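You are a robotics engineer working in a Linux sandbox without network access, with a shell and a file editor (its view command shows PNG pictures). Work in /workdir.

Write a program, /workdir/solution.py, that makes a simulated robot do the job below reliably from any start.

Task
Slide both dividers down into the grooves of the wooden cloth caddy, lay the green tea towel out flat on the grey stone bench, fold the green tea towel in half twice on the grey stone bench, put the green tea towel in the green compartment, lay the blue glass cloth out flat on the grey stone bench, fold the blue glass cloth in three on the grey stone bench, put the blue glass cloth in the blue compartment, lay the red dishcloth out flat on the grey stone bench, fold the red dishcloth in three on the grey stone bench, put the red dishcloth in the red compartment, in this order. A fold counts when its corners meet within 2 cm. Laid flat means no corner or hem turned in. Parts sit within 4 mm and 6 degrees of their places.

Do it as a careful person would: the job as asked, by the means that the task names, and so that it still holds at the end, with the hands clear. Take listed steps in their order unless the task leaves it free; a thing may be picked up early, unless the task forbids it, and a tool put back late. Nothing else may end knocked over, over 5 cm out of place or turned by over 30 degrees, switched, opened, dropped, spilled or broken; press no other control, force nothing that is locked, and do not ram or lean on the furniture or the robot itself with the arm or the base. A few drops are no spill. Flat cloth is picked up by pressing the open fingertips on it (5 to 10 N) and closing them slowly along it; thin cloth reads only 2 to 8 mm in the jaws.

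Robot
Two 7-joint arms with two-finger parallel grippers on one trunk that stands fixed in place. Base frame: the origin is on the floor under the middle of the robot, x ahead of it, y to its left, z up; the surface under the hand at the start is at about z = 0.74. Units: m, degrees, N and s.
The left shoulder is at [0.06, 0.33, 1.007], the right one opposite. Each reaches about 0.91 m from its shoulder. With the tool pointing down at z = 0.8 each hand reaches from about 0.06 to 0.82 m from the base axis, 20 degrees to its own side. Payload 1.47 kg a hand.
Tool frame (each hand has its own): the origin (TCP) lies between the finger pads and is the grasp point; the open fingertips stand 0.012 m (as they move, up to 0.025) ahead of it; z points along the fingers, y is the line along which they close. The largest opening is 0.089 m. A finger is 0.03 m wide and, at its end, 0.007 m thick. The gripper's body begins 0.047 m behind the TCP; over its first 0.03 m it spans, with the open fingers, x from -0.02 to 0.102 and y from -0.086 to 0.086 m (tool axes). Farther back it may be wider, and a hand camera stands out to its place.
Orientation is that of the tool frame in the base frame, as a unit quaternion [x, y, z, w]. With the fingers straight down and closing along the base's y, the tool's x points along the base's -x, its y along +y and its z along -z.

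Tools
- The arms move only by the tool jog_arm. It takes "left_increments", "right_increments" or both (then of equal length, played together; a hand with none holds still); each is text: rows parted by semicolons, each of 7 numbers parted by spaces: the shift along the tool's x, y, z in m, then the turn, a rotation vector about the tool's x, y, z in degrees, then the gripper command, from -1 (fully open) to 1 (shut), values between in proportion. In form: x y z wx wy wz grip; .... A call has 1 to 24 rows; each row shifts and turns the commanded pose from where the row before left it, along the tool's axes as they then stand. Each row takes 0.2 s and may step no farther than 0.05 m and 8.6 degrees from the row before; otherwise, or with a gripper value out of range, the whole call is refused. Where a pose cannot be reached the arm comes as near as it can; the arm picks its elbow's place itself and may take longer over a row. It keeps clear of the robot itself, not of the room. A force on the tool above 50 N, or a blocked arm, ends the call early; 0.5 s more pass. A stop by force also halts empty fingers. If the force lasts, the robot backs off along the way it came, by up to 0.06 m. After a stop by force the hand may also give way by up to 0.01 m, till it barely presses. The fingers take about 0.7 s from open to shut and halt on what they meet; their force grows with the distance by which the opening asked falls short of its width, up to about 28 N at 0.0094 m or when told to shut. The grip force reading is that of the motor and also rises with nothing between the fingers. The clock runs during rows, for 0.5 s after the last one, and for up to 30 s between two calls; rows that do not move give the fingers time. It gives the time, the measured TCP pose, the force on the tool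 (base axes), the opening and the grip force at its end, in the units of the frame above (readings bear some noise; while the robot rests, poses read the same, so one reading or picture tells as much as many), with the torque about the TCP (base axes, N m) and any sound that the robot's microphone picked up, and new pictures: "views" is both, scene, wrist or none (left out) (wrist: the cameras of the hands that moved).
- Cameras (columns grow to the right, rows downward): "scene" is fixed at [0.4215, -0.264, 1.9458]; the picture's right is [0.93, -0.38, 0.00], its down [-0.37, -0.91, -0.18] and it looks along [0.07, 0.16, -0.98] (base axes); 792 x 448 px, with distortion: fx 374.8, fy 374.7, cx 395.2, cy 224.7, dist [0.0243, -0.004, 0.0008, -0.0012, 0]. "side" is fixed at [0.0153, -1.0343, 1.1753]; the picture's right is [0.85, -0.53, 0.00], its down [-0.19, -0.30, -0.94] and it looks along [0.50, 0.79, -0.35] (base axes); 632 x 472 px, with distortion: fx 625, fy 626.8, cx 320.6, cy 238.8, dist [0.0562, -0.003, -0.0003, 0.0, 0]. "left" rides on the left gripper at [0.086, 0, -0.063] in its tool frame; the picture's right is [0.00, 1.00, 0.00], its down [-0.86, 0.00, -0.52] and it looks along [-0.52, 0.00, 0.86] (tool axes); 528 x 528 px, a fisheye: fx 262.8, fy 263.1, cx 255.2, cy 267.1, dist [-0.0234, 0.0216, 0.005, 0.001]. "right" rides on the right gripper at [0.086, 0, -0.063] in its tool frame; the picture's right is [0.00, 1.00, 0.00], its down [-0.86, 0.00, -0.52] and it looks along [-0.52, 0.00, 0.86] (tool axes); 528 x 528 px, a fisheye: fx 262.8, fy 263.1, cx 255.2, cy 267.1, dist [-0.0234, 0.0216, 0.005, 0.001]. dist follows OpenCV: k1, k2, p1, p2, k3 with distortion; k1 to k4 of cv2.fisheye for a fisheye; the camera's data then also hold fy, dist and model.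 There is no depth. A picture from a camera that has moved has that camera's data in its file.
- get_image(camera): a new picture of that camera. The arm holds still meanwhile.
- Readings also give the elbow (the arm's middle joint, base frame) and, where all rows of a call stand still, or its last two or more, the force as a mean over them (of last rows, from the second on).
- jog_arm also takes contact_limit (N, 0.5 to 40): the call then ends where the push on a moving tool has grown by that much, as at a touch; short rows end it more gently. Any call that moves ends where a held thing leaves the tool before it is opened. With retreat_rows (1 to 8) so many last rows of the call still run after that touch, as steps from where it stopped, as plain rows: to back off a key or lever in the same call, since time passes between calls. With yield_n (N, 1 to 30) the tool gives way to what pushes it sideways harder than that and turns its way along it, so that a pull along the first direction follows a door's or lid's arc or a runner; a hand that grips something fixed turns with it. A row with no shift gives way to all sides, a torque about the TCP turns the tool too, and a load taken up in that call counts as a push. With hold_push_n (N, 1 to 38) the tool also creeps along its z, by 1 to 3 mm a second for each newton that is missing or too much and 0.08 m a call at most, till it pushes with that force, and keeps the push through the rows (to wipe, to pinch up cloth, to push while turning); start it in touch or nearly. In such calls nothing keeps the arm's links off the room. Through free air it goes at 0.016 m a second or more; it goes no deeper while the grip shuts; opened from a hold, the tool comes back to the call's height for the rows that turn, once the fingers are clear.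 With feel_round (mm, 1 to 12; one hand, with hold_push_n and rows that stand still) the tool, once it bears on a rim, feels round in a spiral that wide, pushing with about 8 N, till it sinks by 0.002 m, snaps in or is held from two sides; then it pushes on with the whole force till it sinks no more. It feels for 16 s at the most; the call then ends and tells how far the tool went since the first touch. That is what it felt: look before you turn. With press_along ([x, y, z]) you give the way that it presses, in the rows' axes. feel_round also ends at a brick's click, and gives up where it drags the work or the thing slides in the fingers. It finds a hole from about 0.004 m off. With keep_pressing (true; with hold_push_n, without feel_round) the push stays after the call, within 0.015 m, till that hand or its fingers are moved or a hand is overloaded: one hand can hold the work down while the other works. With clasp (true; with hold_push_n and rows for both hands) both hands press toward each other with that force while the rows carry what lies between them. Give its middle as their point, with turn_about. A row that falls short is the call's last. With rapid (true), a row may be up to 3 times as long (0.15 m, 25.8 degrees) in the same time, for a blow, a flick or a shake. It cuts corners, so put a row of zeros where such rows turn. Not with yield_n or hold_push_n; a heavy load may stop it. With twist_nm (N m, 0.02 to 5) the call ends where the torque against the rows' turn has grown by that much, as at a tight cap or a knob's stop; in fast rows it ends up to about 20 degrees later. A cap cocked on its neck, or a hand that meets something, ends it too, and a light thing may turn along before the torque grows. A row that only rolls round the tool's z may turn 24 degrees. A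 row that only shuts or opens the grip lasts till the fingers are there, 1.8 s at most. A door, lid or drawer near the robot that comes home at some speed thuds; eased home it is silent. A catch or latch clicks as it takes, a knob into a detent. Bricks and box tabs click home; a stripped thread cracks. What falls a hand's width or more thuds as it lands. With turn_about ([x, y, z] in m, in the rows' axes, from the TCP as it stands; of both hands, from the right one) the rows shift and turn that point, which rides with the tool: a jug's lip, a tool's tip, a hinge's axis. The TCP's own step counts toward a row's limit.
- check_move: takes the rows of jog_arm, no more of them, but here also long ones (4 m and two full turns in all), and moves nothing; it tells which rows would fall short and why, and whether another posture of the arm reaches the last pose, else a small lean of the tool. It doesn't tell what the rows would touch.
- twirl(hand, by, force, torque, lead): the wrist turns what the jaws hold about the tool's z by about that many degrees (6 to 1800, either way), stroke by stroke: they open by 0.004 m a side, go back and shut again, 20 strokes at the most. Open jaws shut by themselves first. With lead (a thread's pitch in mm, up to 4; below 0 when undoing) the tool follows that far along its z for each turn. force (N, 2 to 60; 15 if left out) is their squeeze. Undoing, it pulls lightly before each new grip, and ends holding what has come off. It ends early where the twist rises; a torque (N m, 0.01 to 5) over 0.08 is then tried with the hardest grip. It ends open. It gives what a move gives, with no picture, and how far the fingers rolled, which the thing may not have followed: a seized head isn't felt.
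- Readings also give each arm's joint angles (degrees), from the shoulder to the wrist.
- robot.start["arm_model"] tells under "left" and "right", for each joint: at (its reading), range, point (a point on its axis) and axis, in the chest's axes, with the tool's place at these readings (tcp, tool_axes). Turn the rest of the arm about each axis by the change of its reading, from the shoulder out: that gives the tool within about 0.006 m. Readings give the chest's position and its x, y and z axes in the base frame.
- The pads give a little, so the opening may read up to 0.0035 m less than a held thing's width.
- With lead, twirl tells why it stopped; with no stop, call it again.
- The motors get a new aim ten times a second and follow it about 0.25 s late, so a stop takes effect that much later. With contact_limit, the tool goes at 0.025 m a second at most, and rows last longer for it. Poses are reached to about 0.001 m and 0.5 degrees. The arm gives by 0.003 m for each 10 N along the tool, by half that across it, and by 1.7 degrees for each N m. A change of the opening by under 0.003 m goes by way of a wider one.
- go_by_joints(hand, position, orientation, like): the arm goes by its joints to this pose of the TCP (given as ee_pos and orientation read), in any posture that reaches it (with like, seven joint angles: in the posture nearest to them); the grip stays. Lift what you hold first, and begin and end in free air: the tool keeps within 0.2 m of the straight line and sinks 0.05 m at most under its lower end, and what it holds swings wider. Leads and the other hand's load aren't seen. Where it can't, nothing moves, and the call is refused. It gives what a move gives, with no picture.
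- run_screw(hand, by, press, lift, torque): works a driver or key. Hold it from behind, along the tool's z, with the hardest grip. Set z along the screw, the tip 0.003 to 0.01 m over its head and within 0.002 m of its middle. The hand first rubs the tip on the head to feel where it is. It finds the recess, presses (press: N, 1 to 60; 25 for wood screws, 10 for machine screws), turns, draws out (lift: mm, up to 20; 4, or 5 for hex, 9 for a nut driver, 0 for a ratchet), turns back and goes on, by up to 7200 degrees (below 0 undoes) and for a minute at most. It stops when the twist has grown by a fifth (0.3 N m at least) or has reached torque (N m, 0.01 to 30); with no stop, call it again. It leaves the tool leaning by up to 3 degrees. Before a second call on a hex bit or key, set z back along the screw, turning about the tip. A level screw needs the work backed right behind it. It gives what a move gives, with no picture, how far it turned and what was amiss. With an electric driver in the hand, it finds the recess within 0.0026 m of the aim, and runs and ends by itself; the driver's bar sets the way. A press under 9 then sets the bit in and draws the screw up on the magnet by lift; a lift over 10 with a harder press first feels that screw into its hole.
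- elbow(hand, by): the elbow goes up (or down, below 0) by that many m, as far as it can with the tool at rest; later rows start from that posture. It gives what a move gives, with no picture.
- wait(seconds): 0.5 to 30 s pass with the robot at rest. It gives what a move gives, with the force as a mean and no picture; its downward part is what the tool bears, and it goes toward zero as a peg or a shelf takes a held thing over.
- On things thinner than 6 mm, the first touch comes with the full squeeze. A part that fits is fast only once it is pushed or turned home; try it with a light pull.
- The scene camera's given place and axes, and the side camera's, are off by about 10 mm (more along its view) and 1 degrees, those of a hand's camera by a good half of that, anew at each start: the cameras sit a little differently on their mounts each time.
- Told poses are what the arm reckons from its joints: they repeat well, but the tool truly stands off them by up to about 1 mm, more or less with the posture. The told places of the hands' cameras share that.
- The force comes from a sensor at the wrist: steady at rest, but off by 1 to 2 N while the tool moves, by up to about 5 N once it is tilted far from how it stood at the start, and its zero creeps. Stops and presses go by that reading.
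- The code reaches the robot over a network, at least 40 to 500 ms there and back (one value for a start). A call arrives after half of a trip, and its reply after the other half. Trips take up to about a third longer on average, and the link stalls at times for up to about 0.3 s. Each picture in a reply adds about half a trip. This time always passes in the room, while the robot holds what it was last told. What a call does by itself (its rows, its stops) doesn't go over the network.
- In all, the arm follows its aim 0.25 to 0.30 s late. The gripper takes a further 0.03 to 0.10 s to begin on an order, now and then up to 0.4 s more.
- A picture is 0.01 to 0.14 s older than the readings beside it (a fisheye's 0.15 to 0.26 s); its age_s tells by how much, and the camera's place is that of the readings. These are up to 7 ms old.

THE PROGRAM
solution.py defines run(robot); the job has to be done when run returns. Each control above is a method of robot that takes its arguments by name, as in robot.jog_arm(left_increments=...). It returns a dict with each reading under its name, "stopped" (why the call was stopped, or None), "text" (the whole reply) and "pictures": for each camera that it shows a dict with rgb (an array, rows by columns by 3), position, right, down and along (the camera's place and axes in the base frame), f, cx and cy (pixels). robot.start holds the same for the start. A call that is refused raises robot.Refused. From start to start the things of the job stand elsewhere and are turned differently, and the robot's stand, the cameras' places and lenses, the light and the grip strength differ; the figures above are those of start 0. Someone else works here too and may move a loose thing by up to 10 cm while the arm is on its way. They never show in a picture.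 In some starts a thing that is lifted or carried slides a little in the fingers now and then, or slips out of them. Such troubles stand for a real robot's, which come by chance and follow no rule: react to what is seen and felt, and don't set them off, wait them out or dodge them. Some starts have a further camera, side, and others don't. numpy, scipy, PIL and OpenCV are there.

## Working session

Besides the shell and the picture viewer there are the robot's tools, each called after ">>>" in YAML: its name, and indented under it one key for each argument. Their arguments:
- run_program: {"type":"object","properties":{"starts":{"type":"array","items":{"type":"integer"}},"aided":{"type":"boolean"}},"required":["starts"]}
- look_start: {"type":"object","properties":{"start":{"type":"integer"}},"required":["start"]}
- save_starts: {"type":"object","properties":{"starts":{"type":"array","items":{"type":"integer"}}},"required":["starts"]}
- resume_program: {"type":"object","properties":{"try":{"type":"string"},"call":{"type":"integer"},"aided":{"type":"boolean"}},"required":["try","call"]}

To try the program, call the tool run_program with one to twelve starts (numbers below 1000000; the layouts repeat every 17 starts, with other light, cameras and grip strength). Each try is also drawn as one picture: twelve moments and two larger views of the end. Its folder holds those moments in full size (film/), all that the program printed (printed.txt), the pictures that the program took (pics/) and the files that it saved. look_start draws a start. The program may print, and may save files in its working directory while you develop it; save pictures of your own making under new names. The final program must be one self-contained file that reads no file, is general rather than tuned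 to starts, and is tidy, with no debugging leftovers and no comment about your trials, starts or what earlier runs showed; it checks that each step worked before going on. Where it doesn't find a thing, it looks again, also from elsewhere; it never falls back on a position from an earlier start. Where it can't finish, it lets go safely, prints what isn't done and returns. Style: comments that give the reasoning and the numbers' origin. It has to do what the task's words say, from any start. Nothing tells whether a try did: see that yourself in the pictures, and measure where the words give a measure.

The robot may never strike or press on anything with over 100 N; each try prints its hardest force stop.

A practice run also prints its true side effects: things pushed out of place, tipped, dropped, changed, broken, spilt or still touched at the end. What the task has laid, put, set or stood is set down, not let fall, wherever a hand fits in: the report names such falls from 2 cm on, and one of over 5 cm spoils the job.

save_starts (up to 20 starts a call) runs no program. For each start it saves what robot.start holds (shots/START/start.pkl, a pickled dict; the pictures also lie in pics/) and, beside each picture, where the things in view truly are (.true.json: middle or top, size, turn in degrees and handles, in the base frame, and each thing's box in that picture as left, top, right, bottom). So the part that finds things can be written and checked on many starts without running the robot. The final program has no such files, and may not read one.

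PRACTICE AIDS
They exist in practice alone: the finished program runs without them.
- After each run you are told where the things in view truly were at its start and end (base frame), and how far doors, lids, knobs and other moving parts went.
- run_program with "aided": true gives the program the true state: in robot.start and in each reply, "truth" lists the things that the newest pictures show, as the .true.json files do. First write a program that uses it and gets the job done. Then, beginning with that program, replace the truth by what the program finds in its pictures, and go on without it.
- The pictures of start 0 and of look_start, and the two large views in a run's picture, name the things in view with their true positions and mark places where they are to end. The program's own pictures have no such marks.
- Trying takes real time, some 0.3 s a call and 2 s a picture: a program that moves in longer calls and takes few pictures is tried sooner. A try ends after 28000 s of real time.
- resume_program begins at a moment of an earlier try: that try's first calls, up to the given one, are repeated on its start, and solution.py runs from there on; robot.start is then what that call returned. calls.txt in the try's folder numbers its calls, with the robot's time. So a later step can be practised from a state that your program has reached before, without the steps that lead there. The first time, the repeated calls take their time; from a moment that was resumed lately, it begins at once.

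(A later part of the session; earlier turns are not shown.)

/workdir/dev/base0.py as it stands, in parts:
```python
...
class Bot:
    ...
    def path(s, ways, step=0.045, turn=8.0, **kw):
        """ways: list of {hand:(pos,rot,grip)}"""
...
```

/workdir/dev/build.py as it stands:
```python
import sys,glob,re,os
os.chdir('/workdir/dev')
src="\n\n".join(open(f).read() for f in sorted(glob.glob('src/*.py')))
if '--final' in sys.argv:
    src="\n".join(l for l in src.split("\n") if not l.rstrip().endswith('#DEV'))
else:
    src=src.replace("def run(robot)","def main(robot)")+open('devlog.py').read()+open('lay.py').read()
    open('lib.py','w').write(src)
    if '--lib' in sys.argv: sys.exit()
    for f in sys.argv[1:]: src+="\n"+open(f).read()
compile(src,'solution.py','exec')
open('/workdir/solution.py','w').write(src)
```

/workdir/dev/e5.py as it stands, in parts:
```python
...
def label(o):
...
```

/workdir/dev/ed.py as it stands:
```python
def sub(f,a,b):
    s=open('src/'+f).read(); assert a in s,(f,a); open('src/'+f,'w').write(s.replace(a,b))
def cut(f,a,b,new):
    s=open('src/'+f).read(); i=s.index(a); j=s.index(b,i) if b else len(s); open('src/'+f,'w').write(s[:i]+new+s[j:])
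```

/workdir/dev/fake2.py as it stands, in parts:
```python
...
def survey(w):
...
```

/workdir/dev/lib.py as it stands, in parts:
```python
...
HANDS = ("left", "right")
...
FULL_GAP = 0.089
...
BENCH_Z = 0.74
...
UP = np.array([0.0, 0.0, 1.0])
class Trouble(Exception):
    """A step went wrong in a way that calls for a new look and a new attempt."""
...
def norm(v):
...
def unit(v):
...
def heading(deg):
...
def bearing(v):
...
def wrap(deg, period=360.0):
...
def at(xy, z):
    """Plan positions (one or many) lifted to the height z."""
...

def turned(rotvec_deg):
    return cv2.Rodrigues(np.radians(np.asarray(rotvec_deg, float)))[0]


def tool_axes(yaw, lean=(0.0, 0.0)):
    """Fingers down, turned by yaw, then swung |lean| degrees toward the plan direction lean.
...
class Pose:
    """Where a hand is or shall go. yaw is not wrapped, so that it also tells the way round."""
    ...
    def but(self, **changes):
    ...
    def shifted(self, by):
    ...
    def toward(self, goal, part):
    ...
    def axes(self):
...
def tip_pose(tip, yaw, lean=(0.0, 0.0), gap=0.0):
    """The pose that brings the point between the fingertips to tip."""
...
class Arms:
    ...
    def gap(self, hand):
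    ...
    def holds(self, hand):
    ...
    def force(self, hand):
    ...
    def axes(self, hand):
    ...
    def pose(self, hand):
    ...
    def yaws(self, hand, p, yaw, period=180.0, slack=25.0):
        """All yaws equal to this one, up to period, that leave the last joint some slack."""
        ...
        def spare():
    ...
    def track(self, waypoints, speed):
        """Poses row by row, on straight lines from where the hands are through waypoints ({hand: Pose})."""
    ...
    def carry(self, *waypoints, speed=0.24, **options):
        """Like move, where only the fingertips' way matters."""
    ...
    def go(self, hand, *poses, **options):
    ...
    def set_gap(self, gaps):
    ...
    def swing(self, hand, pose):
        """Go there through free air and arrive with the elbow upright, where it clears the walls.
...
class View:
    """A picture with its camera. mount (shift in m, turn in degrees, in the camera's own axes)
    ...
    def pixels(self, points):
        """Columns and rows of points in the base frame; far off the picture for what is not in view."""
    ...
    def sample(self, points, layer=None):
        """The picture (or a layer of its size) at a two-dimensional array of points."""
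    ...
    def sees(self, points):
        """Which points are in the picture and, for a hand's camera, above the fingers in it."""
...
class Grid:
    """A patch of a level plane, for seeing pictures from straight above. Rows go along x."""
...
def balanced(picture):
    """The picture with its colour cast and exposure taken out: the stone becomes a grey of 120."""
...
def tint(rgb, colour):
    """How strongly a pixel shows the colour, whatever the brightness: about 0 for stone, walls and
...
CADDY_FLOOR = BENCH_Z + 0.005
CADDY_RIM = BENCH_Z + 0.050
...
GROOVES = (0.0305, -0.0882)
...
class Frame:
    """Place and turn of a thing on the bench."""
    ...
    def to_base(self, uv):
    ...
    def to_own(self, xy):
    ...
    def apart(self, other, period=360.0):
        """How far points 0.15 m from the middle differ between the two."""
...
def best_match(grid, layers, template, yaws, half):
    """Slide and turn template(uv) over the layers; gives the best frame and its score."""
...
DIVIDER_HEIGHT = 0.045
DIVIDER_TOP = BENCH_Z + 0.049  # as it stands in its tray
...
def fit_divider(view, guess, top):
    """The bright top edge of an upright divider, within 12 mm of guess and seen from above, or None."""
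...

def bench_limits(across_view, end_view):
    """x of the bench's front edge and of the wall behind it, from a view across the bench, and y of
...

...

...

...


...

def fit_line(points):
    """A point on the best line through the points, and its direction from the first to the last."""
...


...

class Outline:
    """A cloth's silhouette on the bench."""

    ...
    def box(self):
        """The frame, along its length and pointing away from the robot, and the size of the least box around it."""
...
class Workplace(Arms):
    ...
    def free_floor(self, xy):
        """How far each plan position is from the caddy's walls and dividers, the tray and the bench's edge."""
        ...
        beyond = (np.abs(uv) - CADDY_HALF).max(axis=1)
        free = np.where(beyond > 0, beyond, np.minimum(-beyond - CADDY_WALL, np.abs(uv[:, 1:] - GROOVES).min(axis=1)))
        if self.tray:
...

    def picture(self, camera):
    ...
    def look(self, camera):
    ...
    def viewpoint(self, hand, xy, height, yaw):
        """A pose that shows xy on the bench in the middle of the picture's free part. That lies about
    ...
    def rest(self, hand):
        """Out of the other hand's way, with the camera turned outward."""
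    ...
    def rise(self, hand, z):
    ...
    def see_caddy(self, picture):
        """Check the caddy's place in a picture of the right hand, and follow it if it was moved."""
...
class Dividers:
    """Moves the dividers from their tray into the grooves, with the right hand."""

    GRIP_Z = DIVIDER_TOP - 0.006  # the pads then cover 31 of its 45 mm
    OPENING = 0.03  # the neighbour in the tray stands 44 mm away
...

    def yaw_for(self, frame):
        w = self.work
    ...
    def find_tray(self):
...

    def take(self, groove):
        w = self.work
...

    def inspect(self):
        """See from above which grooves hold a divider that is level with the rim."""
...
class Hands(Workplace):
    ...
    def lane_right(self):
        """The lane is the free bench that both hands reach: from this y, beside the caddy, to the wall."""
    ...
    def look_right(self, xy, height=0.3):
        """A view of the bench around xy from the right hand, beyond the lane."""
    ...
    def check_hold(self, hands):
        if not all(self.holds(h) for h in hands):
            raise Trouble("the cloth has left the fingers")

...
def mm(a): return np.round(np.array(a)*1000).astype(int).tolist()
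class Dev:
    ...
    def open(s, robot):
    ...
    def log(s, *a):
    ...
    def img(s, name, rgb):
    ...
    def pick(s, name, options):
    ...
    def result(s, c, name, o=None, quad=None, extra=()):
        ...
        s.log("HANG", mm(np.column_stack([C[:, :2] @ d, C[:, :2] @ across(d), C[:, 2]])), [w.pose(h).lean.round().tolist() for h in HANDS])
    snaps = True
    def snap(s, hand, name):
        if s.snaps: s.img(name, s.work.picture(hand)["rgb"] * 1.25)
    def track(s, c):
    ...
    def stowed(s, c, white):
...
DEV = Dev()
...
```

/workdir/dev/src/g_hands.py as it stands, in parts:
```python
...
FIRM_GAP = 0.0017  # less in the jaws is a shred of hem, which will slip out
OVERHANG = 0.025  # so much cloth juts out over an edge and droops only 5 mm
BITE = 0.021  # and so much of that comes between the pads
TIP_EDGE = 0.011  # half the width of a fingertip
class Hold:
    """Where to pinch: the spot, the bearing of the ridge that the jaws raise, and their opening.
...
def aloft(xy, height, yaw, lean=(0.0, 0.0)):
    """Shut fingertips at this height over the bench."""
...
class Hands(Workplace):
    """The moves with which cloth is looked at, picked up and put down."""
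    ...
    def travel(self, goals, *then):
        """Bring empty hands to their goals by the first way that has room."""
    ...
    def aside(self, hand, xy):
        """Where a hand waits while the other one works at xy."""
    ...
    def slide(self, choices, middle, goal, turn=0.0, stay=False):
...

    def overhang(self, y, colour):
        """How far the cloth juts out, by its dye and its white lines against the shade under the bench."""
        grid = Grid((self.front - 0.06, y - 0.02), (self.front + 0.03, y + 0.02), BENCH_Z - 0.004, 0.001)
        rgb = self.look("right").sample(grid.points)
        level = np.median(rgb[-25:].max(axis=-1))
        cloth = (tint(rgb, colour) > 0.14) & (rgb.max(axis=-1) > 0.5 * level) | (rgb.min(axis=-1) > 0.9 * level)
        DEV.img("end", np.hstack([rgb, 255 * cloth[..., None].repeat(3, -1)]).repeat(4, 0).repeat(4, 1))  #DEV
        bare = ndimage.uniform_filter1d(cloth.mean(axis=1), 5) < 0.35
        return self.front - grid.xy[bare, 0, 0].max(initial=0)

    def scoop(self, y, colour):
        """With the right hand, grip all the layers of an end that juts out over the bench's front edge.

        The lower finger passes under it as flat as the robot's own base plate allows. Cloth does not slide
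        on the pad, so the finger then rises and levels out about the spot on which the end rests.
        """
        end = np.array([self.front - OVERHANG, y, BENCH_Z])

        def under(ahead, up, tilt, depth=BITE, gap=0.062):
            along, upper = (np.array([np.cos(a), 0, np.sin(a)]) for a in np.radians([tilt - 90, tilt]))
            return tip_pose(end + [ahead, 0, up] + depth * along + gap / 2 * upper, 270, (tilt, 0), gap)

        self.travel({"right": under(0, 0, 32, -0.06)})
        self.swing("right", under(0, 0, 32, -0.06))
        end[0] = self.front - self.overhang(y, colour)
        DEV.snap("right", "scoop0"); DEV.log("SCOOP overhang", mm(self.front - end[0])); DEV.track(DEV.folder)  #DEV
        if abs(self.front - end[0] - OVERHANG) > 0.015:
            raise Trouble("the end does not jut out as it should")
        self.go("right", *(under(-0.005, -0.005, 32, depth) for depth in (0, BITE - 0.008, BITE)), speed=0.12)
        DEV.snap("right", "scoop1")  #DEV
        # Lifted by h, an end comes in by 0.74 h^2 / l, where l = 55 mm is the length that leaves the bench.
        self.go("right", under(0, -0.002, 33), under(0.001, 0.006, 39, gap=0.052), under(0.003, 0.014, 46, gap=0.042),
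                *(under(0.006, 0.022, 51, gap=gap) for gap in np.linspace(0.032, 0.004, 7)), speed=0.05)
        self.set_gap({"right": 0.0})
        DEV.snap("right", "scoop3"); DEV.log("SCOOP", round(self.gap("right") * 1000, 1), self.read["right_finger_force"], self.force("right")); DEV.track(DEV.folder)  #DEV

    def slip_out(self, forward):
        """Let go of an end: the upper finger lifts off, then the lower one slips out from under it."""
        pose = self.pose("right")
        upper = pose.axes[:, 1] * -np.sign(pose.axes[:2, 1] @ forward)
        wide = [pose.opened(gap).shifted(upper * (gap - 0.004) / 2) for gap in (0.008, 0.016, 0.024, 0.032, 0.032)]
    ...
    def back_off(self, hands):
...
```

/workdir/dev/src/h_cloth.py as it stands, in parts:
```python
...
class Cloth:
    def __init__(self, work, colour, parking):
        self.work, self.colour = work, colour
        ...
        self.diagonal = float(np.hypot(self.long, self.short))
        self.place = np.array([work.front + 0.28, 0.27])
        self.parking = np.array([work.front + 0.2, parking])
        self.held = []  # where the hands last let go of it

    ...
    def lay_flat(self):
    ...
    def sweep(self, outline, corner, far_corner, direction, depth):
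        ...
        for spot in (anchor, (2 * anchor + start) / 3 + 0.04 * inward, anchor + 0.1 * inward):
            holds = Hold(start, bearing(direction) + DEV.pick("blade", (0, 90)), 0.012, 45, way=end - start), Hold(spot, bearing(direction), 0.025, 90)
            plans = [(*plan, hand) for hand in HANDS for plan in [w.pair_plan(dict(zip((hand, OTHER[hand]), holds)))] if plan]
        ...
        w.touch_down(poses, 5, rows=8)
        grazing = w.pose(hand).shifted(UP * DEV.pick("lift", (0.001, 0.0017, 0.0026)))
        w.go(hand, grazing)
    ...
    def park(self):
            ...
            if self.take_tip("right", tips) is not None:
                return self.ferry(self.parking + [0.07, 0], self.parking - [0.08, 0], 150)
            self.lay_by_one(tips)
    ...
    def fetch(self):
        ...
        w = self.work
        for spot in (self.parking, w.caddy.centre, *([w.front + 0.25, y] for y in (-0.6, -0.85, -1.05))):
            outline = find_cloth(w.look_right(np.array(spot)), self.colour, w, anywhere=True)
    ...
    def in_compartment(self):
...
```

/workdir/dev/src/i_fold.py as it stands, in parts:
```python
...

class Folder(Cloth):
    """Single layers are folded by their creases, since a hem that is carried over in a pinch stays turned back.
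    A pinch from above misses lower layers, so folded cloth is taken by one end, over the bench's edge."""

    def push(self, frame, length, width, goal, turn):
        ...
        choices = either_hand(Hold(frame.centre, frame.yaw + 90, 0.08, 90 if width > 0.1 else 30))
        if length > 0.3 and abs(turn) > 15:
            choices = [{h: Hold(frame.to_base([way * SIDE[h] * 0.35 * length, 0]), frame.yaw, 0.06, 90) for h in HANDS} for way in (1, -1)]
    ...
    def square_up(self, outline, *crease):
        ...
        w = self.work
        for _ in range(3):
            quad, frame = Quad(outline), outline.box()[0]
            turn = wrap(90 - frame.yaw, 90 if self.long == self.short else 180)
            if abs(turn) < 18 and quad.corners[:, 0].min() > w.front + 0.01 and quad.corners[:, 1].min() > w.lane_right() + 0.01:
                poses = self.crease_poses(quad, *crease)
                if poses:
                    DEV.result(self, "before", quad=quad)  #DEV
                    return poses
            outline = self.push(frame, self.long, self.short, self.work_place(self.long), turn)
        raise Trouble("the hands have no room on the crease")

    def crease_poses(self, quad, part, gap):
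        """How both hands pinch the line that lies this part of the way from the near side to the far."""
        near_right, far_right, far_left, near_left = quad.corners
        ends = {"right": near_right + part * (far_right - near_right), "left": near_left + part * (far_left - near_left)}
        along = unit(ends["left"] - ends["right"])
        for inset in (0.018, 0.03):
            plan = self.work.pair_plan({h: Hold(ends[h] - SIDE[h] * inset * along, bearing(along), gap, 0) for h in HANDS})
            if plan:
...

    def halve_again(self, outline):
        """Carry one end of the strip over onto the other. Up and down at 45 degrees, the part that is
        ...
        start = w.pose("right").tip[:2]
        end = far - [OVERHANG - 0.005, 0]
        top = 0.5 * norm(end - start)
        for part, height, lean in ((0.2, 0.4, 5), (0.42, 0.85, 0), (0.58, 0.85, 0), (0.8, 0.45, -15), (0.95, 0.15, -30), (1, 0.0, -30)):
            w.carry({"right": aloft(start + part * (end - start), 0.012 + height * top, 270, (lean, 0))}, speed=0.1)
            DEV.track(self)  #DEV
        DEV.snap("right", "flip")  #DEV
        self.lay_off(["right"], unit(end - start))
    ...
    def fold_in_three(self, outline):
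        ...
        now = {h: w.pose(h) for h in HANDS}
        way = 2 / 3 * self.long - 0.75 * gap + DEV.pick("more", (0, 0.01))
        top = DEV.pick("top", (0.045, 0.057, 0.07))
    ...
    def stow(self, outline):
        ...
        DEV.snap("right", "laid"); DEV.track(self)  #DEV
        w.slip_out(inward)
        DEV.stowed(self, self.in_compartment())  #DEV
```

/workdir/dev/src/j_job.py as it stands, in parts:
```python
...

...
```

View /tmp/m.png

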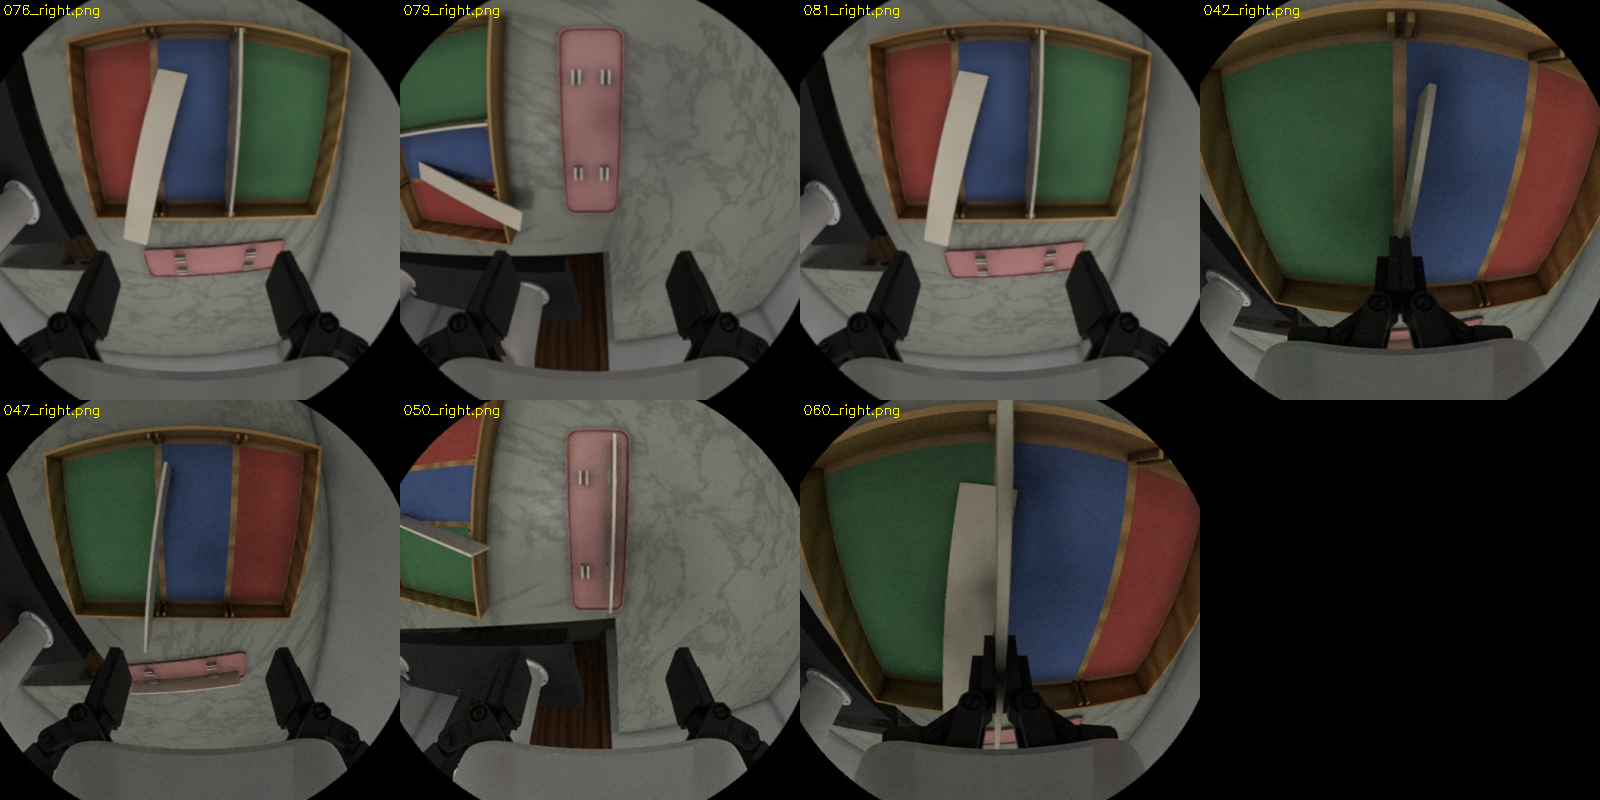

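```bash
cd /workdir/dev; cp -r src src_old3; cat > /tmp/e.py <<'EOF'
from ed import sub,cut
sub('c_caddy.py',"def bench_limits(",'''def spot_board(view, low, high, upright):
    """The two ends of a loose divider, as they show at half the caddy's height, or None.
    upright: the frames of the dividers that stand where they should."""
    white = (np.asarray(view.rgb).min(axis=-1) > 150).astype(np.uint8)
    for frame in upright:
        for xy in frame.to_base(np.linspace([-0.15, 0], [0.15, 0], 80)):
            cv2.line(white, *view.pixels([at(xy, CADDY_FLOOR), at(xy, CADDY_RIM)]).astype(int).tolist(), 0, 9)
    grid = Grid(low, high, BENCH_Z + 0.025, 0.003)
    r, g, _ = np.moveaxis(view.sample(grid.points), -1, 0)
    cream = (view.sample(grid.points, white) > 0.3) & view.sees(grid.points) & (r > 1.025 * g)

    def template(uv):
        return (np.abs(uv[..., 0]) < 0.14) * ((np.abs(uv[..., 1]) < 0.004) - 0.5 * (np.abs(np.abs(uv[..., 1]) - 0.05) < 0.004))

    frame, score = best_match(grid, cream, template, np.arange(0, 180, 2), 0.16)
    DEV.log("spot board", frame.centre, frame.yaw, round(score, 2)); DEV.img("board", np.hstack([view.sample(grid.points), 255 * cream[..., None].repeat(3, -1)]))  #DEV
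    if score < 0.25:
        return None
    line = (np.abs(frame.to_own(grid.xy)) < [0.14, 0.004]).all(axis=-1)
    labels = ndimage.label(cream & (np.abs(frame.to_own(grid.xy)) < [0.2, 0.06]).all(axis=-1), np.ones((3, 3)))[0]
    points = grid.xy[np.isin(labels, labels[line]) & (labels > 0)]
    middle, direction = fit_line(points)
    return at(middle + np.outer(np.percentile((points - middle) @ direction, [1, 99]), direction), BENCH_Z + 0.025)


def locate_board(views, ends):
    """Middle and direction of a board's long axis, from how its ends show in two views, one from either side."""
    normals = [unit(np.cross(*(pair - view.position))) for view, pair in zip(views, ends)]
    # Each view puts the axis in one plane, and its sight lines to the ends cross the other view's plane there.
    points = [view.position + (end - view.position) * ((other.position - view.position) @ normal) / ((end - view.position) @ normal)
              for view, pair, other, normal in zip(views, ends, views[::-1], normals[::-1]) for end in pair]
    return np.mean(points, axis=0), unit(np.cross(*normals))


def bench_limits(''')
s=open('src/d_outline.py').read(); a=s.index("def fit_line"); b=s.index("class Outline"); fl=s[a:b]; open('src/d_outline.py','w').write(s[:a]+s[b:])
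sub('a_motion.py',"def turned(",fl+"def turned(")
cut('f_dividers.py',"    GRIP_Z =","    def yaw_for",'''    GRIP = DIVIDER_HEIGHT - 0.006  # the TCP over the divider's foot; the pads then cover 31 of its 45 mm
    OPENING = 0.03  # the neighbour in the tray stands 44 mm away

    def __init__(self, work):
        self.work = work
        self.spare = Frame(work.front + 0.22, -0.86, 0)  # free bench, on which one is stood to be gripped anew

    def set_next(self):
        w = self.work
        groove = next(v for v in GROOVES if v not in w.seated)
        try:
            self.take(*self.find())
            self.insert(groove)
        except Trouble as trouble:  #DEV
            DEV.log("TROUBLE", trouble); w.holds("right") and self.stand_aside()  #DEV
        except Trouble:
            if w.holds("right"):
                self.stand_aside()
        self.inspect()

    def set_both(self):
        for _ in range(9):
            if len(self.work.seated) == len(GROOVES):
                return
            self.set_next()
        raise Trouble("a divider would not go into its grooves")

''')
cut('f_dividers.py',"    def take(self, groove):","    def inspect",'''    def find(self):
        """The next divider, standing upright, and the height of its top. One that has gone astray comes first."""
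        w = self.work
        view = self.find_tray()
        slots = [Frame(*w.tray.to_base([0, v]), w.tray.yaw) for v in (-0.022, 0.022)]
        found = [d for d in (fit_divider(view, slot, DIVIDER_TOP) for slot in slots) if d]
        if len(found) + len(w.seated) < len(GROOVES):
            upright = found + [Frame(*w.caddy.to_base([0, v]), w.caddy.yaw) for v in w.seated]
            stray = self.standing_aside() or self.retrieve(upright)
            if stray:
                return stray, BENCH_Z + DIVIDER_HEIGHT
        if not found:
            raise Trouble("no divider was found")
        return min(found, key=lambda d: norm(d.centre - w.caddy.centre)), DIVIDER_TOP

    def standing_aside(self):
        w = self.work
        w.go("right", w.viewpoint("right", self.spare.centre, 0.25, self.yaw_for(self.spare)))
        return fit_divider(w.look("right"), self.spare, BENCH_Z + DIVIDER_HEIGHT)

    def take(self, divider, top):
        w = self.work
        yaw = self.yaw_for(divider)
        w.go("right", w.viewpoint("right", divider.centre, 0.25, yaw))
        divider = fit_divider(w.look("right"), divider, top)
        if divider is None:
            raise Trouble("the divider has been moved")
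        grip = Pose(at(divider.centre, top - DIVIDER_HEIGHT + self.GRIP), yaw + wrap(divider.yaw - yaw, 180), gap=self.OPENING)
        w.go("right", grip.shifted(UP * 0.04))
        if w.go("right", grip, contact_limit=4):
            w.go("right", grip.shifted(UP * 0.1))
            raise Trouble("the fingers met something on their way round the divider")
        w.set_gap({"right": 0.0})
        w.go("right", Pose(at(grip.p, CADDY_RIM + self.GRIP + 0.014), grip.yaw), speed=0.08)
        w.check_hold(["right"])

    def insert(self, groove):
        """The grooves are 1.5 mm wider than the divider. Its foot feels for them in growing circles."""
        w = self.work
        mouth = CADDY_RIM + self.GRIP
        for _ in range(4):
            caddy = w.caddy
            place = Frame(*caddy.to_base([0, groove]), caddy.yaw)
            yaw = min(w.yaws("right", place.centre, place.yaw), key=lambda y: abs(y - w.pose("right").yaw))
            DEV.fumble(w, Pose(at(place.centre, mouth + 0.014), yaw))  #DEV
            w.go("right", Pose(at(place.centre, mouth + 0.014), yaw), speed=0.15)
            w.check_hold(["right"])
            w.see_caddy(w.picture("right"))
            if w.caddy.apart(caddy) < 0.005:
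                break
        place = Frame(*w.caddy.to_base([0, groove]), w.caddy.yaw)
        aim = Pose(at(place.centre, mouth + 0.002), yaw + wrap(place.yaw - yaw, 180))
        if w.go("right", aim, contact_limit=5):
            raise Trouble("the divider has slid in the fingers")
        w.go("right", aim)
        for radius in (0, 0.0015, 0.0025, 0.0035, 0.0045, 0.0045, 0.0045):
            z = w.pose("right").p[2]
            ring = [aim.but(p=at(place.to_base(radius * heading(a)), z)) for a in range(0, 361, 45)]
            w.go("right", *ring[:9 if radius else 3], aim.but(p=at(place.centre, z)), hold_push_n=2)
            # An end that still rides on a rib tilts the hand with 0.3 N m.
            depth, tilting = mouth - w.pose("right").p[2], abs(np.dot(w.read["right_wrist_torque"][:2], place.v))
            DEV.log("depth", radius, round(depth, 4), "off", place.to_own(w.pose("right").p), "tilt torque", round(tilting, 2))  #DEV
            if depth > (0.012 if tilting < 0.1 else 0.024):
                break
        else:
            raise Trouble("the divider does not enter its grooves")
        w.go("right", w.pose("right").but(p=at(w.pose("right").p, mouth - DIVIDER_HEIGHT - 0.008)), contact_limit=6)
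        DEV.log("depth end", mouth - w.pose("right").p[2])  #DEV
        if w.pose("right").p[2] > mouth - DIVIDER_HEIGHT + 0.011:  # it may have slid that far in the fingers
            raise Trouble("the divider is stuck")
        w.set_gap({"right": self.OPENING})

    def stand_aside(self, station=0.0):
        """Press the divider on the bench, which levels it, and let go. station: the TCP along it, from its middle."""
        w = self.work
        w.rise("right", CADDY_RIM + 0.1)
        over = Pose(at(self.spare.to_base([-station, 0]), CADDY_RIM + 0.1), 180)
        w.go("right", over, over.but(p=at(over.p, BENCH_Z + 0.08)), speed=0.15)
        w.go("right", over.but(p=at(over.p, BENCH_Z + 0.02)), contact_limit=8)
        w.set_gap({"right": min(w.gap("right") + 0.02, FULL_GAP)})
        w.rise("right", CADDY_RIM + 0.07)

    def retrieve(self, upright):
        """Look for a divider that has fallen, and stand it on the bench."""
        w = self.work
        bounds = (w.front - 0.02, -1.1), (w.back, w.lane_right() + 0.08)
        spots = (w.caddy.centre + w.tray.centre) / 2, w.caddy.centre, self.spare.centre + [0, 0.1]
        ends = next((e for e in (spot_board(w.look_right(xy, 0.36), *bounds, upright) for xy in spots) if e is not None), None)
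        if ends is None:
            return None
        frame, views = Frame(*ends.mean(axis=0)[:2], bearing(ends[1] - ends[0])), []
        for side in (-0.06, 0.06):
            w.swing("right", w.viewpoint("right", frame.to_base([0, side]), 0.28, self.yaw_for(frame)))
            views.append(w.look("right"))
        ends = [spot_board(view, frame.centre - 0.25, frame.centre + 0.25, upright) for view in views]
        if any(pair is None for pair in ends):
            return None
        middle, axis = locate_board(views, ends)
        DEV.log("BOARD", middle, axis, [t.get("centre") or t.get("middle") for t in DEV.truth.get("caddy divider", [])])  #DEV
        if not BENCH_Z - 0.01 < middle[2] < CADDY_RIM + 0.06:
            return None
        yaw = self.yaw_for(Frame(*middle[:2], bearing(axis)))
        axis = axis * np.sign(axis[:2] @ heading(yaw))

        def room(station):
            fingers = (middle + station * axis)[:2] + np.outer([-0.038, 0.038], heading(yaw + 90))
            return min(w.free_floor(fingers).min(), 0.02) - 0.1 * abs(station)

        station = max(np.linspace(-0.05, 0.05, 11), key=room)
        tip = middle + station * axis
        grip = tip_pose(at(tip, max(tip[2] - 0.02, BENCH_Z)), yaw, np.degrees(np.arcsin(axis[2])) * heading(yaw)).but(gap=0.068)
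        w.go("right", grip.shifted(UP * 0.07))
        if w.go("right", grip, contact_limit=4):
            w.go("right", w.pose("right").shifted(UP * 0.004))  # the fingers grow that much longer as they close
        w.set_gap({"right": 0.0})
        w.go("right", w.pose("right").shifted(UP * 0.13), speed=0.08)
        DEV.log("BOARD gap", w.gap("right"), station)  #DEV
        w.check_hold(["right"])
        self.stand_aside(self.turn_upright(station) if w.gap("right") > DIVIDER_HEIGHT - 0.004 else station)
        return self.standing_aside()

    def turn_upright(self, station):
        """The right hand holds a divider flat, by its edges. The left takes it over by its faces, with both
        hands tilted 45 degrees toward each other, and hands it back upright. Gives the new station."""
        w = self.work
        middle = np.array([0.52, -0.08, BENCH_Z + 0.16])

        def hold(along, yaw, tilt, depth, gap):
            return tip_pose(middle - [along, 0, 0] + depth * tool_axes(yaw, (0, tilt))[:, 2], yaw, (0, tilt)).but(gap=gap)

        w.swing("right", hold(station, 180, 45, 0.015, 0.0))
        w.set_gap({"left": 0.05})
        w.swing("left", hold(0.115, 0, -45, -0.06, 0.05))
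        w.go("left", hold(0.115, 0, -45, 0.008, 0.05), contact_limit=5)
        w.set_gap({"left": 0.0})
        DEV.log("BOARD left", w.gap("left"), w.force("left")); DEV.snap("left", "over")  #DEV
        if w.holds("left"):
            w.set_gap({"right": 0.075})
            w.go("right", hold(station, 180, 45, -0.07, 0.075), hold(-0.05, 180, 0, -0.07, 0.05))
            w.go("left", hold(0.115, 0, 0, 0.008, 0.0))
            station = -0.04
            w.go("right", hold(station, 180, 0, -0.035, 0.05), hold(station, 180, 0, 0.008, 0.05))
            w.set_gap({"right": 0.0})
            DEV.log("BOARD right", w.gap("right"), w.force("right"))  #DEV
        w.set_gap({"left": 0.05})
        w.go("left", w.pose("left").shifted(-0.07 * w.pose("left").axes[:, 2] - [0.03, 0, 0]), w.rest("left").but(yaw=60))
        w.swing("left", w.rest("left"))
        return station

''')
sub('g_hands.py','raise Trouble("the cloth has left the fingers")','raise Trouble("it has slipped out of the fingers")')
sub('e_work.py',"np.abs(uv[:, 1:] - GROOVES).min(axis=1)","np.abs(uv[:, 1:] - self.seated).min(axis=1, initial=1)")
EOF
python3 - < /tmp/e.py; python3 - <<'EOF'
s=open('/workdir/dev/devlog.py').read()
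s=s.replace("    snaps = True\n","""    fumbles = []
    def fumble(s, w, goal):
        if s.fumbles and s.fumbles.pop(0):
            part = s.rng.uniform(0.15, 0.95); s.log("BOARD dropped at", round(part, 2)); w.go("right", w.pose("right").toward(goal, part), speed=0.15)
            w.go("right", w.pose("right").toward(goal, 0.1).but(gap=0.03), goal.but(gap=0.03).shifted(UP * 0.02), speed=0.15); raise Trouble("test drop")
    snaps = True
""")
open('/workdir/dev/devlog.py','w').write(s)
EOF
python3 build.py --lib; cat > /tmp/a.py <<'EOF'
import sys,json; sys.path.insert(0,'/workdir/dev')
from lib import *
def load(f):
    p=json.load(open(f+'.json')); p['rgb']=cv2.imread(f+'.png')[...,::-1]; return View(balanced(p))
ims=[]
DEV.img=lambda n,im: ims.append(np.clip(im,0,255).astype(np.uint8))
for run,fs,up in (('008_start20',('076','079'),[Frame(*Frame(.5351,-.2667,259.8).to_base([0,.0305]),259.8)]),('008_start24',('047','050'),[Frame(.416,-.583,-5)])):
    V=[load(f'/workdir/runs/{run}/pics/{f}_right') for f in fs]
    E=[spot_board(v,(0.21,-1.0),(0.8,0.0),up) for v in V]; print(E)
    if all(e is not None for e in E): print(locate_board(V,E))
cv2.imwrite('/tmp/m.png',np.vstack(ims)[...,::-1])
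EOF
python3 /tmp/a.py
```

```text
spot board [ 0.426 -0.301] 56.0 1.0
spot board [ 0.426 -0.304] 56.0 0.97
[array([[ 0.3674, -0.4188,  0.765 ],
       [ 0.4891, -0.181 ,  0.765 ]]), array([[ 0.3455, -0.4012,  0.765 ],
       [ 0.4914, -0.1856,  0.765 ]])]
(array([ 0.4333, -0.2942,  0.7793]), array([ 0.4316,  0.888 , -0.1586]))
spot board [ 0.477 -0.256] 64.0 0.58
spot board [ 0.432 -0.28 ] 58.0 0.27
[array([[ 0.4169, -0.3752,  0.765 ],
       [ 0.5408, -0.1319,  0.765 ]]), array([[ 0.401 , -0.331 ,  0.765 ],
       [ 0.5043, -0.1622,  0.765 ]])]
(array([ 0.479 , -0.2771,  0.8335]), array([ 0.4184,  0.8882, -0.1898]))
```

View /tmp/m.png

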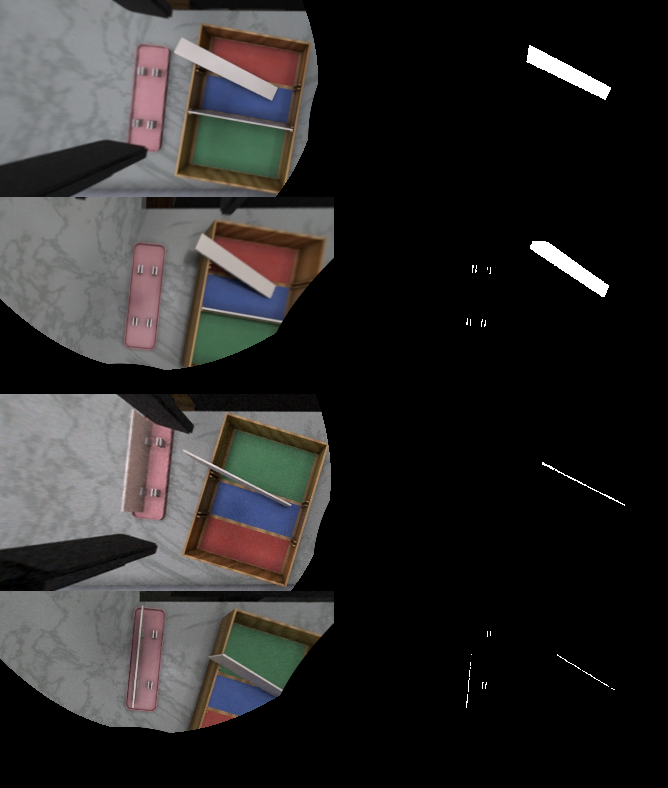

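```bash
cd /workdir/dev; cat fake.py; cat > /tmp/e.py <<'EOF'
from ed import sub,cut
sub('c_caddy.py',".astype(int).tolist(), 0, 9)",".astype(int).tolist(), 0, 11)")
cut('g_hands.py',"    def overhang(self, y, colour):","    def slip_out",'''    def overhang(self, y, colour):
        """How far the cloth juts out, by its dye and its white lines against the shade under the bench."""
        grid = Grid((self.front - 0.06, y - 0.02), (self.front + 0.03, y + 0.02), BENCH_Z + 0.001, 0.001)
        rgb = self.look("right").sample(grid.points)
        level = np.median(rgb[-25:].max(axis=-1))
        cloth = (tint(rgb, colour) > 0.14) & (rgb.max(axis=-1) > 0.5 * level) | (rgb.max(axis=-1) > 0.8 * level)
        DEV.img("end", np.hstack([rgb, 255 * cloth[..., None].repeat(3, -1)]).repeat(3, 0).repeat(3, 1))  #DEV
        bare = ndimage.uniform_filter1d(cloth.mean(axis=1), 5) < 0.35
        return self.front - grid.xy[bare, 0, 0].max(initial=0)

    def scoop(self, y, colour):
        """The left hand bears on a packet and feeds its end out over the bench's front edge, and the right one
        grips all the layers there. Gives the x at which the end was.

        The lower finger passes under it as flat as the robot's own base plate allows. Cloth buckles rather
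        than slide up the pad, so the finger then rises and levels out about the spot on which the end rests.
        """
        juts = OVERHANG

        def under(ahead, up, tilt, depth=0.021, gap=0.062):
            along, upper = (np.array([np.cos(a), 0, np.sin(a)]) for a in np.radians([tilt - 90, tilt]))
            return tip_pose([self.front - juts + ahead, y, BENCH_Z + up] + depth * along + gap / 2 * upper, 270, (tilt, 0), gap)

        self.travel({"right": under(0, 0, 32, -0.06)})
        self.swing("right", under(0, 0, 32, -0.06))
        seen = self.overhang(y, colour)
        if abs(seen - OVERHANG) > 0.03:
            raise Trouble("the end of the cloth is not at the edge")
        for _ in range(2):
            pin = self.pose("left")
            self.go("left", *[pin.shifted([seen - OVERHANG, 0, 0])] * 2, speed=0.03, hold_push_n=5)
            DEV.log("SCOOP overhang", mm(seen), mm(pin.p[0] - self.pose("left").p[0]))  #DEV
            if seen > 0.005:
                break
            seen = self.overhang(y, colour)  # against the stone, the end did not show
        DEV.snap("right", "scoop0"); DEV.track(DEV.folder)  #DEV
        self.go("right", *(under(-0.007, -0.005, 32, depth) for depth in (0, 0.013, 0.021)), speed=0.12)
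        self.go("right", under(-0.002, -0.004, 32), under(-0.002, 0.005, 38, gap=0.052), under(-0.001, 0.014, 46, gap=0.042),
                *(under(0.003, 0.022, 51, gap=gap) for gap in np.linspace(0.032, 0.004, 7)), speed=0.05)
        self.set_gap({"right": 0.0})
        DEV.snap("right", "scoop3"); DEV.log("SCOOP", round(self.gap("right") * 1000, 1), self.read["right_finger_force"], self.force("right")); DEV.track(DEV.folder)  #DEV

''')
sub('g_hands.py',"        juts = OVERHANG\n\n","")
sub('g_hands.py',"self.front - juts + ahead","self.front - OVERHANG + ahead")
sub('g_hands.py',"grips all the layers there. Gives the x at which the end was.","grips all the layers there.")
sub('g_hands.py',"OVERHANG = 0.025  # so much cloth juts out over an edge and droops only 5 mm\nBITE = 0.021","OVERHANG = 0.022  # so much cloth juts out over an edge and droops only 5 mm\nBITE = 0.018")
cut('i_fold.py',"        for _ in range(3):\n            frame, size = outline.box()","    def halve_again",'''        for _ in range(3):
            frame = outline.box()[0]
            if abs(frame.yaw) < (ONE_HAND_TURN if length > 0.3 else 15) and abs(frame.centre[1] - y) < 0.05:
                break
            outline = self.push(frame, length, width, np.array([max(w.front + length / 2 + 0.02, 0.44), y + 0.02]), -frame.yaw)
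            keep = DEV.picks; DEV.result(self, "slid", outline); DEV.picks = keep  #DEV
        frame, size = outline.box()
        # It stops 10 mm early, since a white hem does not show in the outline, and an end that has drooped stays so.
        goal = np.array([w.front - OVERHANG + 0.008 + size[0] / 2, y])
        w.slide([{"left": Hold(frame.to_base([0.15 - size[0] / 2, 0]), frame.yaw, min(0.08, width - 0.03), 15)}], frame.centre, goal, -frame.yaw, stay=True)
        DEV.folder = self  #DEV
        w.scoop(y, self.colour)
        w.back_off(["left"])
        w.travel({"left": w.aside("left", [0, -0.1])})
        w.check_hold(["right"])
        return np.array([w.front - OVERHANG + length + 0.004, y])

''')
sub('i_fold.py',"It stops 10 mm early","It stops early")
sub('i_fold.py',"if length > 0.3 and abs(turn) > 15:","if length > 0.3 and abs(turn) > ONE_HAND_TURN:")
sub('i_fold.py',"\n\nclass Folder(Cloth):","ONE_HAND_TURN = 8  # turned farther by one hand, a long strip would bend\n\n\nclass Folder(Cloth):")
sub('i_fold.py',"end = far - [OVERHANG - 0.005, 0]","end = far - [BITE + 0.002, 0]")
cut('i_fold.py',"        for part, height, lean in ((0.2","        DEV.snap(\"right\", \"flip\")",'''        way = ((0.2, 0.4, 15), (0.42, 0.85, 0), (0.58, 0.85, 0), (0.8, 0.45, -15), (0.95, 0.15, -30), (1, 0.0, -30))
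        w.carry(*({"right": aloft(start + part * (end - start), 0.015 + height * top, 270, (lean, 0))} for part, height, lean in way), speed=0.1)
        w.check_hold(["right"])
        DEV.track(self)  #DEV
''')
sub('i_fold.py','DEV.pick("more", (0, 0.01))','0.006')
sub('h_cloth.py','DEV.pick("blade", (0, 90))','90')
sub('h_cloth.py','DEV.pick("lift", (0.001, 0.0017, 0.0026))','DEV.pick("lift", (0.0017, 0.0026))')
sub('i_fold.py',"        DEV.stowed(self, self.in_compartment())  #DEV\n",'''        lines = self.in_compartment()
        DEV.stowed(self, lines)  #DEV
        # The outermost white line may lie one stripe, 30 mm, in from each edge.
        excess = np.ptp(np.percentile(lines, [1, 99], axis=0), axis=0) - [length, width] if len(lines) > 300 else -np.ones(2)
        if excess.min() < -0.05 or excess.max() > 0.025:
            raise Trouble("it does not lie folded in its compartment")
''')
sub('i_fold.py',"        w.slip_out(inward)\n","        w.slip_out(inward)\n        self.parking = w.caddy.centre\n")
s=open('src/j_job.py').read()+'''

def put_away(work, cloth, waiting):
    clear_lane(work, cloth, waiting)
    cloth.stow(cloth.fold(cloth.lay_flat()))


def withdraw(work):
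    """Set down what is held and lift both hands clear."""
    for step in (work.put_down, lambda: work.set_gap({h: 0.04 for h in HANDS}), *(lambda h=h: work.rise(h, 0.9) for h in HANDS)):
        try:
            step()
        except (Trouble, work.robot.Refused):
            pass


def attempt(work, step):
    """Do a step over until its own checks pass. Gives the last trouble if they never do."""
    for _ in range(10):
        try:
            return step()
        except (Trouble, work.robot.Refused) as trouble:
            DEV.log("TROUBLE", trouble)  #DEV
            last = trouble
            withdraw(work)
    return last


def run(robot):
    work = Hands(robot)
    DEV.work = work  #DEV
    cloths = [Folder(work, colour, parking) for colour, parking in (("green", -0.8), ("blue", -0.8), ("red", -1.0))]
    steps = {"finding the caddy": work.survey, "setting the dividers": lambda: Dividers(work).set_both()}
    for i, cloth in enumerate(cloths):
        steps[f"folding and stowing the {cloth.colour} cloth"] = lambda i=i: put_away(work, cloths[i], cloths[i + 1:])
    for i, step in enumerate(steps.values()):
        DEV.log("STATE step", list(steps)[i], f"t{time.time() - DEV.t0:.0f}")  #DEV
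        trouble = attempt(work, step)
        if trouble:
            print(f"Not done: {', '.join(list(steps)[i:])} ({trouble}).")
            break
    else:
        print("Done.")
    withdraw(work)
'''
open('src/j_job.py','w').write(s)
sub('h_cloth.py',"""        self.place = np.array([work.front + 0.28, 0.27])
        self.parking = np.array([work.front + 0.2, parking])
""","""        self.place = None  # where it is in the lane
        self.parking_y = parking_y
""")
sub('h_cloth.py',"def __init__(self, work, colour, parking):","def __init__(self, work, colour, parking_y):")
sub('h_cloth.py',"return self.ferry(self.parking + [0.07, 0], self.parking - [0.08, 0], 150)","return self.ferry(*(np.array([self.work.front + x, self.parking_y]) for x in (0.27, 0.12)), 150)")
sub('h_cloth.py',"for spot in (self.parking, w.caddy.centre,","for spot in ([w.front + 0.2, self.parking_y], w.caddy.centre,")
sub('i_fold.py',"        self.parking = w.caddy.centre\n","")
EOF
python3 - < /tmp/e.py; grep -n "parking" src/*.py
```

```text
"""kinematic stand-in to catch python errors: python3 fake.py RUN START  (replays pictures of a real try in order, then repeats the last one per camera)"""
import sys,glob,pickle,os,cv2,numpy as np,runpy,json
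from scipy.spatial.transform import Rotation as Ro
class Refused(Exception): pass
class Fake:
    Refused=Refused; least=0.003
    def __init__(s,run,st):
        d=f'/workdir/runs/{int(run):03d}_start{st}'
        s.start=pickle.load(open(f'/workdir/shots/{int(st)%17}/start.pkl','rb')); s.r={k:v for k,v in s.start.items() if k not in('pictures',)}; s.r['text']=''; s.r['stopped']=None
        s.q={c:[f for f in sorted(glob.glob(d+f'/p*_{c}.pkl')) if 'p0000' not in f or c=='scene'] for c in('left','right','scene')}
        s.first={c:v[0] for c,v in s.q.items()}; s.n=0
    def get_image(s,camera):
        f=s.q[camera].pop(0) if s.q[camera] else s.first[camera]
        d=pickle.load(open(f,'rb')); d['pic']['rgb']=cv2.imdecode(d['pic']['rgb'],1)[...,::-1].copy()
        return {'pictures':{camera:d['pic']},'truth':[t for v in d['truth'].values() for t in v],'text':'','stopped':None}
    def put(s,h,p,R,q7=None):
        sh=np.array([.06,.33 if h=='left' else -.33]); sg=s.start['arm_model'][h]['axis'][0][2]
        z=R[:,2]; ax=np.cross([0,0,-1],z); n=np.linalg.norm(ax); R0=Ro.from_rotvec(ax/max(n,1e-9)*np.arctan2(n,-z[2])).as_matrix().T@R
        v=sg*(np.degrees(np.arctan2(*(p[:2]-sh)[::-1]))+180-np.degrees(np.arctan2(-R0[1,0],-R0[0,0])))
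        J=list(s.r[h+'_joint angles']); ref=J[6] if q7 is None else q7; J[6]=ref+(v-ref+180)%360-180
        if abs(J[6])>175: print('joint7',h,J[6])
        s.r.update({h+'_ee_pos':p.round(4).tolist(),h+'_orientation':Ro.from_matrix(R).as_quat().tolist(),h+'_joint angles':J})
    def go_by_joints(s,hand,position,orientation,like): s.put(hand,np.array(position),Ro.from_quat(orientation).as_matrix(),like[6]); return dict(s.r)
    def elbow(s,hand,by): return dict(s.r)
    def wait(s,seconds): return dict(s.r)
    def jog_arm(s,**kw):
        s.n+=1; assert s.n<600
        for h in('left','right'):
            if h+'_increments' in kw:
                p=np.array(s.r[h+'_ee_pos']); R=Ro.from_quat(s.r[h+'_orientation']).as_matrix(); rows=kw[h+'_increments'].split(';'); assert len(rows)<=24
                for row in rows:
                    v=np.array(row.split(),float); k=3 if kw.get('rapid') else 1; assert np.linalg.norm(v[:3])<=.05*k and np.linalg.norm(v[3:6])<=8.6*k,v
                    p=p+R@v[:3]; R=R@Ro.from_rotvec(v[3:6],degrees=True).as_matrix(); s.put(h,p,R)
                s.r[h+'_finger_gap']=max(s.least,(1-v[6])*.0445)
        return dict(s.r)
if __name__=='__main__':
    os.makedirs('/tmp/fk',exist_ok=True); os.chdir('/tmp/fk'); os.system('rm -f /tmp/fk/*')
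    import time; time.sleep=lambda t:0
    runpy.run_path('/workdir/solution.py')['run'](Fake(*sys.argv[1:3]))
src/h_cloth.py:8:    def __init__(self, work, colour, parking_y):
src/h_cloth.py:13:        self.parking_y = parking_y
src/h_cloth.py:229:                return self.ferry(*(np.array([self.work.front + x, self.parking_y]) for x in (0.27, 0.12)), 150)
src/h_cloth.py:236:        for spot in ([w.front + 0.2, self.parking_y], w.caddy.centre, *([w.front + 0.25, y] for y in (-0.6, -0.85, -1.05))):
src/j_job.py:46:    cloths = [Folder(work, colour, parking) for colour, parking in (("green", -0.8), ("blue", -0.8), ("red", -1.0))]
```

```bash
cd /workdir/dev; cat > x12.py <<'EOF'
def main(robot):
    w=DEV.work=Hands(robot); w.survey(); D=Dividers(w)
    for st in (0,0.05,-0.05):
        w.swing("right",Pose([0.45,-0.4,0.9],160)); w.travel({"left":w.aside("left",[0,-0.3])}); w.set_gap({"right":0})
        try: D.stand_aside(D.turn_upright(st)); D.standing_aside(); DEV.log("RESULT stowed")
        except Trouble as t: DEV.log("TROUBLE",st,t)
EOF
python3 build.py x12.py; for L in 0 3 6; do python3 fake2.py $L; grep -E "RESULT|TROUBLE|NO ROOM|Error" /tmp/fk$L/log.txt; done; grep -A1 "^#" /tmp/fk0/log.txt | grep "^   " | cut -c1-40,130-200 | head -24
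```

```text
NO ROOM 6 7 -0.001 {'l': (array([ 0.405, -0.08 ,  0.917]), 0, array([0., 0.]))}
TROUBLE 0 there is no room for that move
NO ROOM 6 7 -0.001 {'l': (array([ 0.405, -0.08 ,  0.917]), 0, array([0., 0.]))}
TROUBLE 0.05 there is no room for that move
NO ROOM 6 7 -0.001 {'l': (array([ 0.405, -0.08 ,  0.917]), 0, array([0., 0.]))}
TROUBLE -0.05 there is no room for that move
NO ROOM 6 7 -0.001 {'l': (array([ 0.405, -0.08 ,  0.917]), 0, array([0., 0.]))}
TROUBLE 0 there is no room for that move
NO ROOM 6 7 -0.001 {'l': (array([ 0.405, -0.08 ,  0.917]), 0, array([0., 0.]))}
TROUBLE 0.05 there is no room for that move
NO ROOM 6 7 -0.001 {'l': (array([ 0.405, -0.08 ,  0.917]), 0, array([0., 0.]))}
TROUBLE -0.05 there is no room for that move
NO ROOM 6 10 -0.001 {'l': (array([ 0.405 , -0.0199,  0.9601]), 0, array([  0., -45.]))}
TROUBLE 0 there is no room for that move
NO ROOM 6 10 -0.001 {'l': (array([ 0.405 , -0.0199,  0.9601]), 0, array([  0., -45.]))}
TROUBLE 0.05 there is no room for that move
NO ROOM 6 10 -0.001 {'l': (array([ 0.405 , -0.0199,  0.9601]), 0, array([  0., -45.]))}
TROUBLE -0.05 there is no room for that move
      l [0.4, 0.3, 1.05] F [0.0, 0.0, 0.
      r [0.4, -0.3, 1.05] F [0.0, 0.0, 0]
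      r [0.45, -0.4, 0.9] F [0.0, 0.0, 0]
      l [0.4, 0.3, 1.05] F [0.0, 0.0, 0.
      l [0.49, 0.406, 1.03] F [0.0, 0.0, 75]
      r [0.45, -0.4, 0.9] F [0.0, 0.0, 0
      r [0.52, -0.0871, 0.9071] F [0.0, 6  28]
      l [0.49, 0.406, 1.03] F [0.0, 0.0,9 -17  70  75]
      l [0.405, -0.0199, 0.9601] F [0.0,  -61  119  -17   70 -135]
      l [0.405, -0.068, 0.912] F [0.0, 0-61  119  -17   70 -131]
      l [0.405, -0.068, 0.912] F [0.0, 0 70 -131]
      r [0.52, -0.0871, 0.9071] F [0.0, -45 120 -24  86  28]
      r [0.57, -0.08, 0.995] F [0.0, 0.05 120 -24  86  26]
      r [0.45, -0.4, 0.9] F [0.0, 0.0, 020 -24  86  10]
      l [0.405, -0.068, 0.912] F [0.0, 0 70 -131]
      l [0.42, 0.0157, 0.9328] F [0.0, 0 119 -17  70 -92]
      l [0.42, 0.0157, 0.9328] F [0.0, 0 119 -17  70 -92]
      l [0.435, 0.0993, 0.9536] F [0.0,   70 -55]
      l [0.435, 0.0993, 0.9536] F [0.0,   70 -55]
      l [0.45, 0.183, 0.9744] F [0.0, 0.119 -17  70 -19]
      l [0.45, 0.183, 0.9744] F [0.0, 0.119 -17  70 -19]
      l [0.465, 0.2666, 0.9952] F [0.0,  70  16]
      l [0.465, 0.2666, 0.9952] F [0.0,  70  16]
      l [0.48, 0.3502, 1.016] F [0.0, 0.70  51]
```

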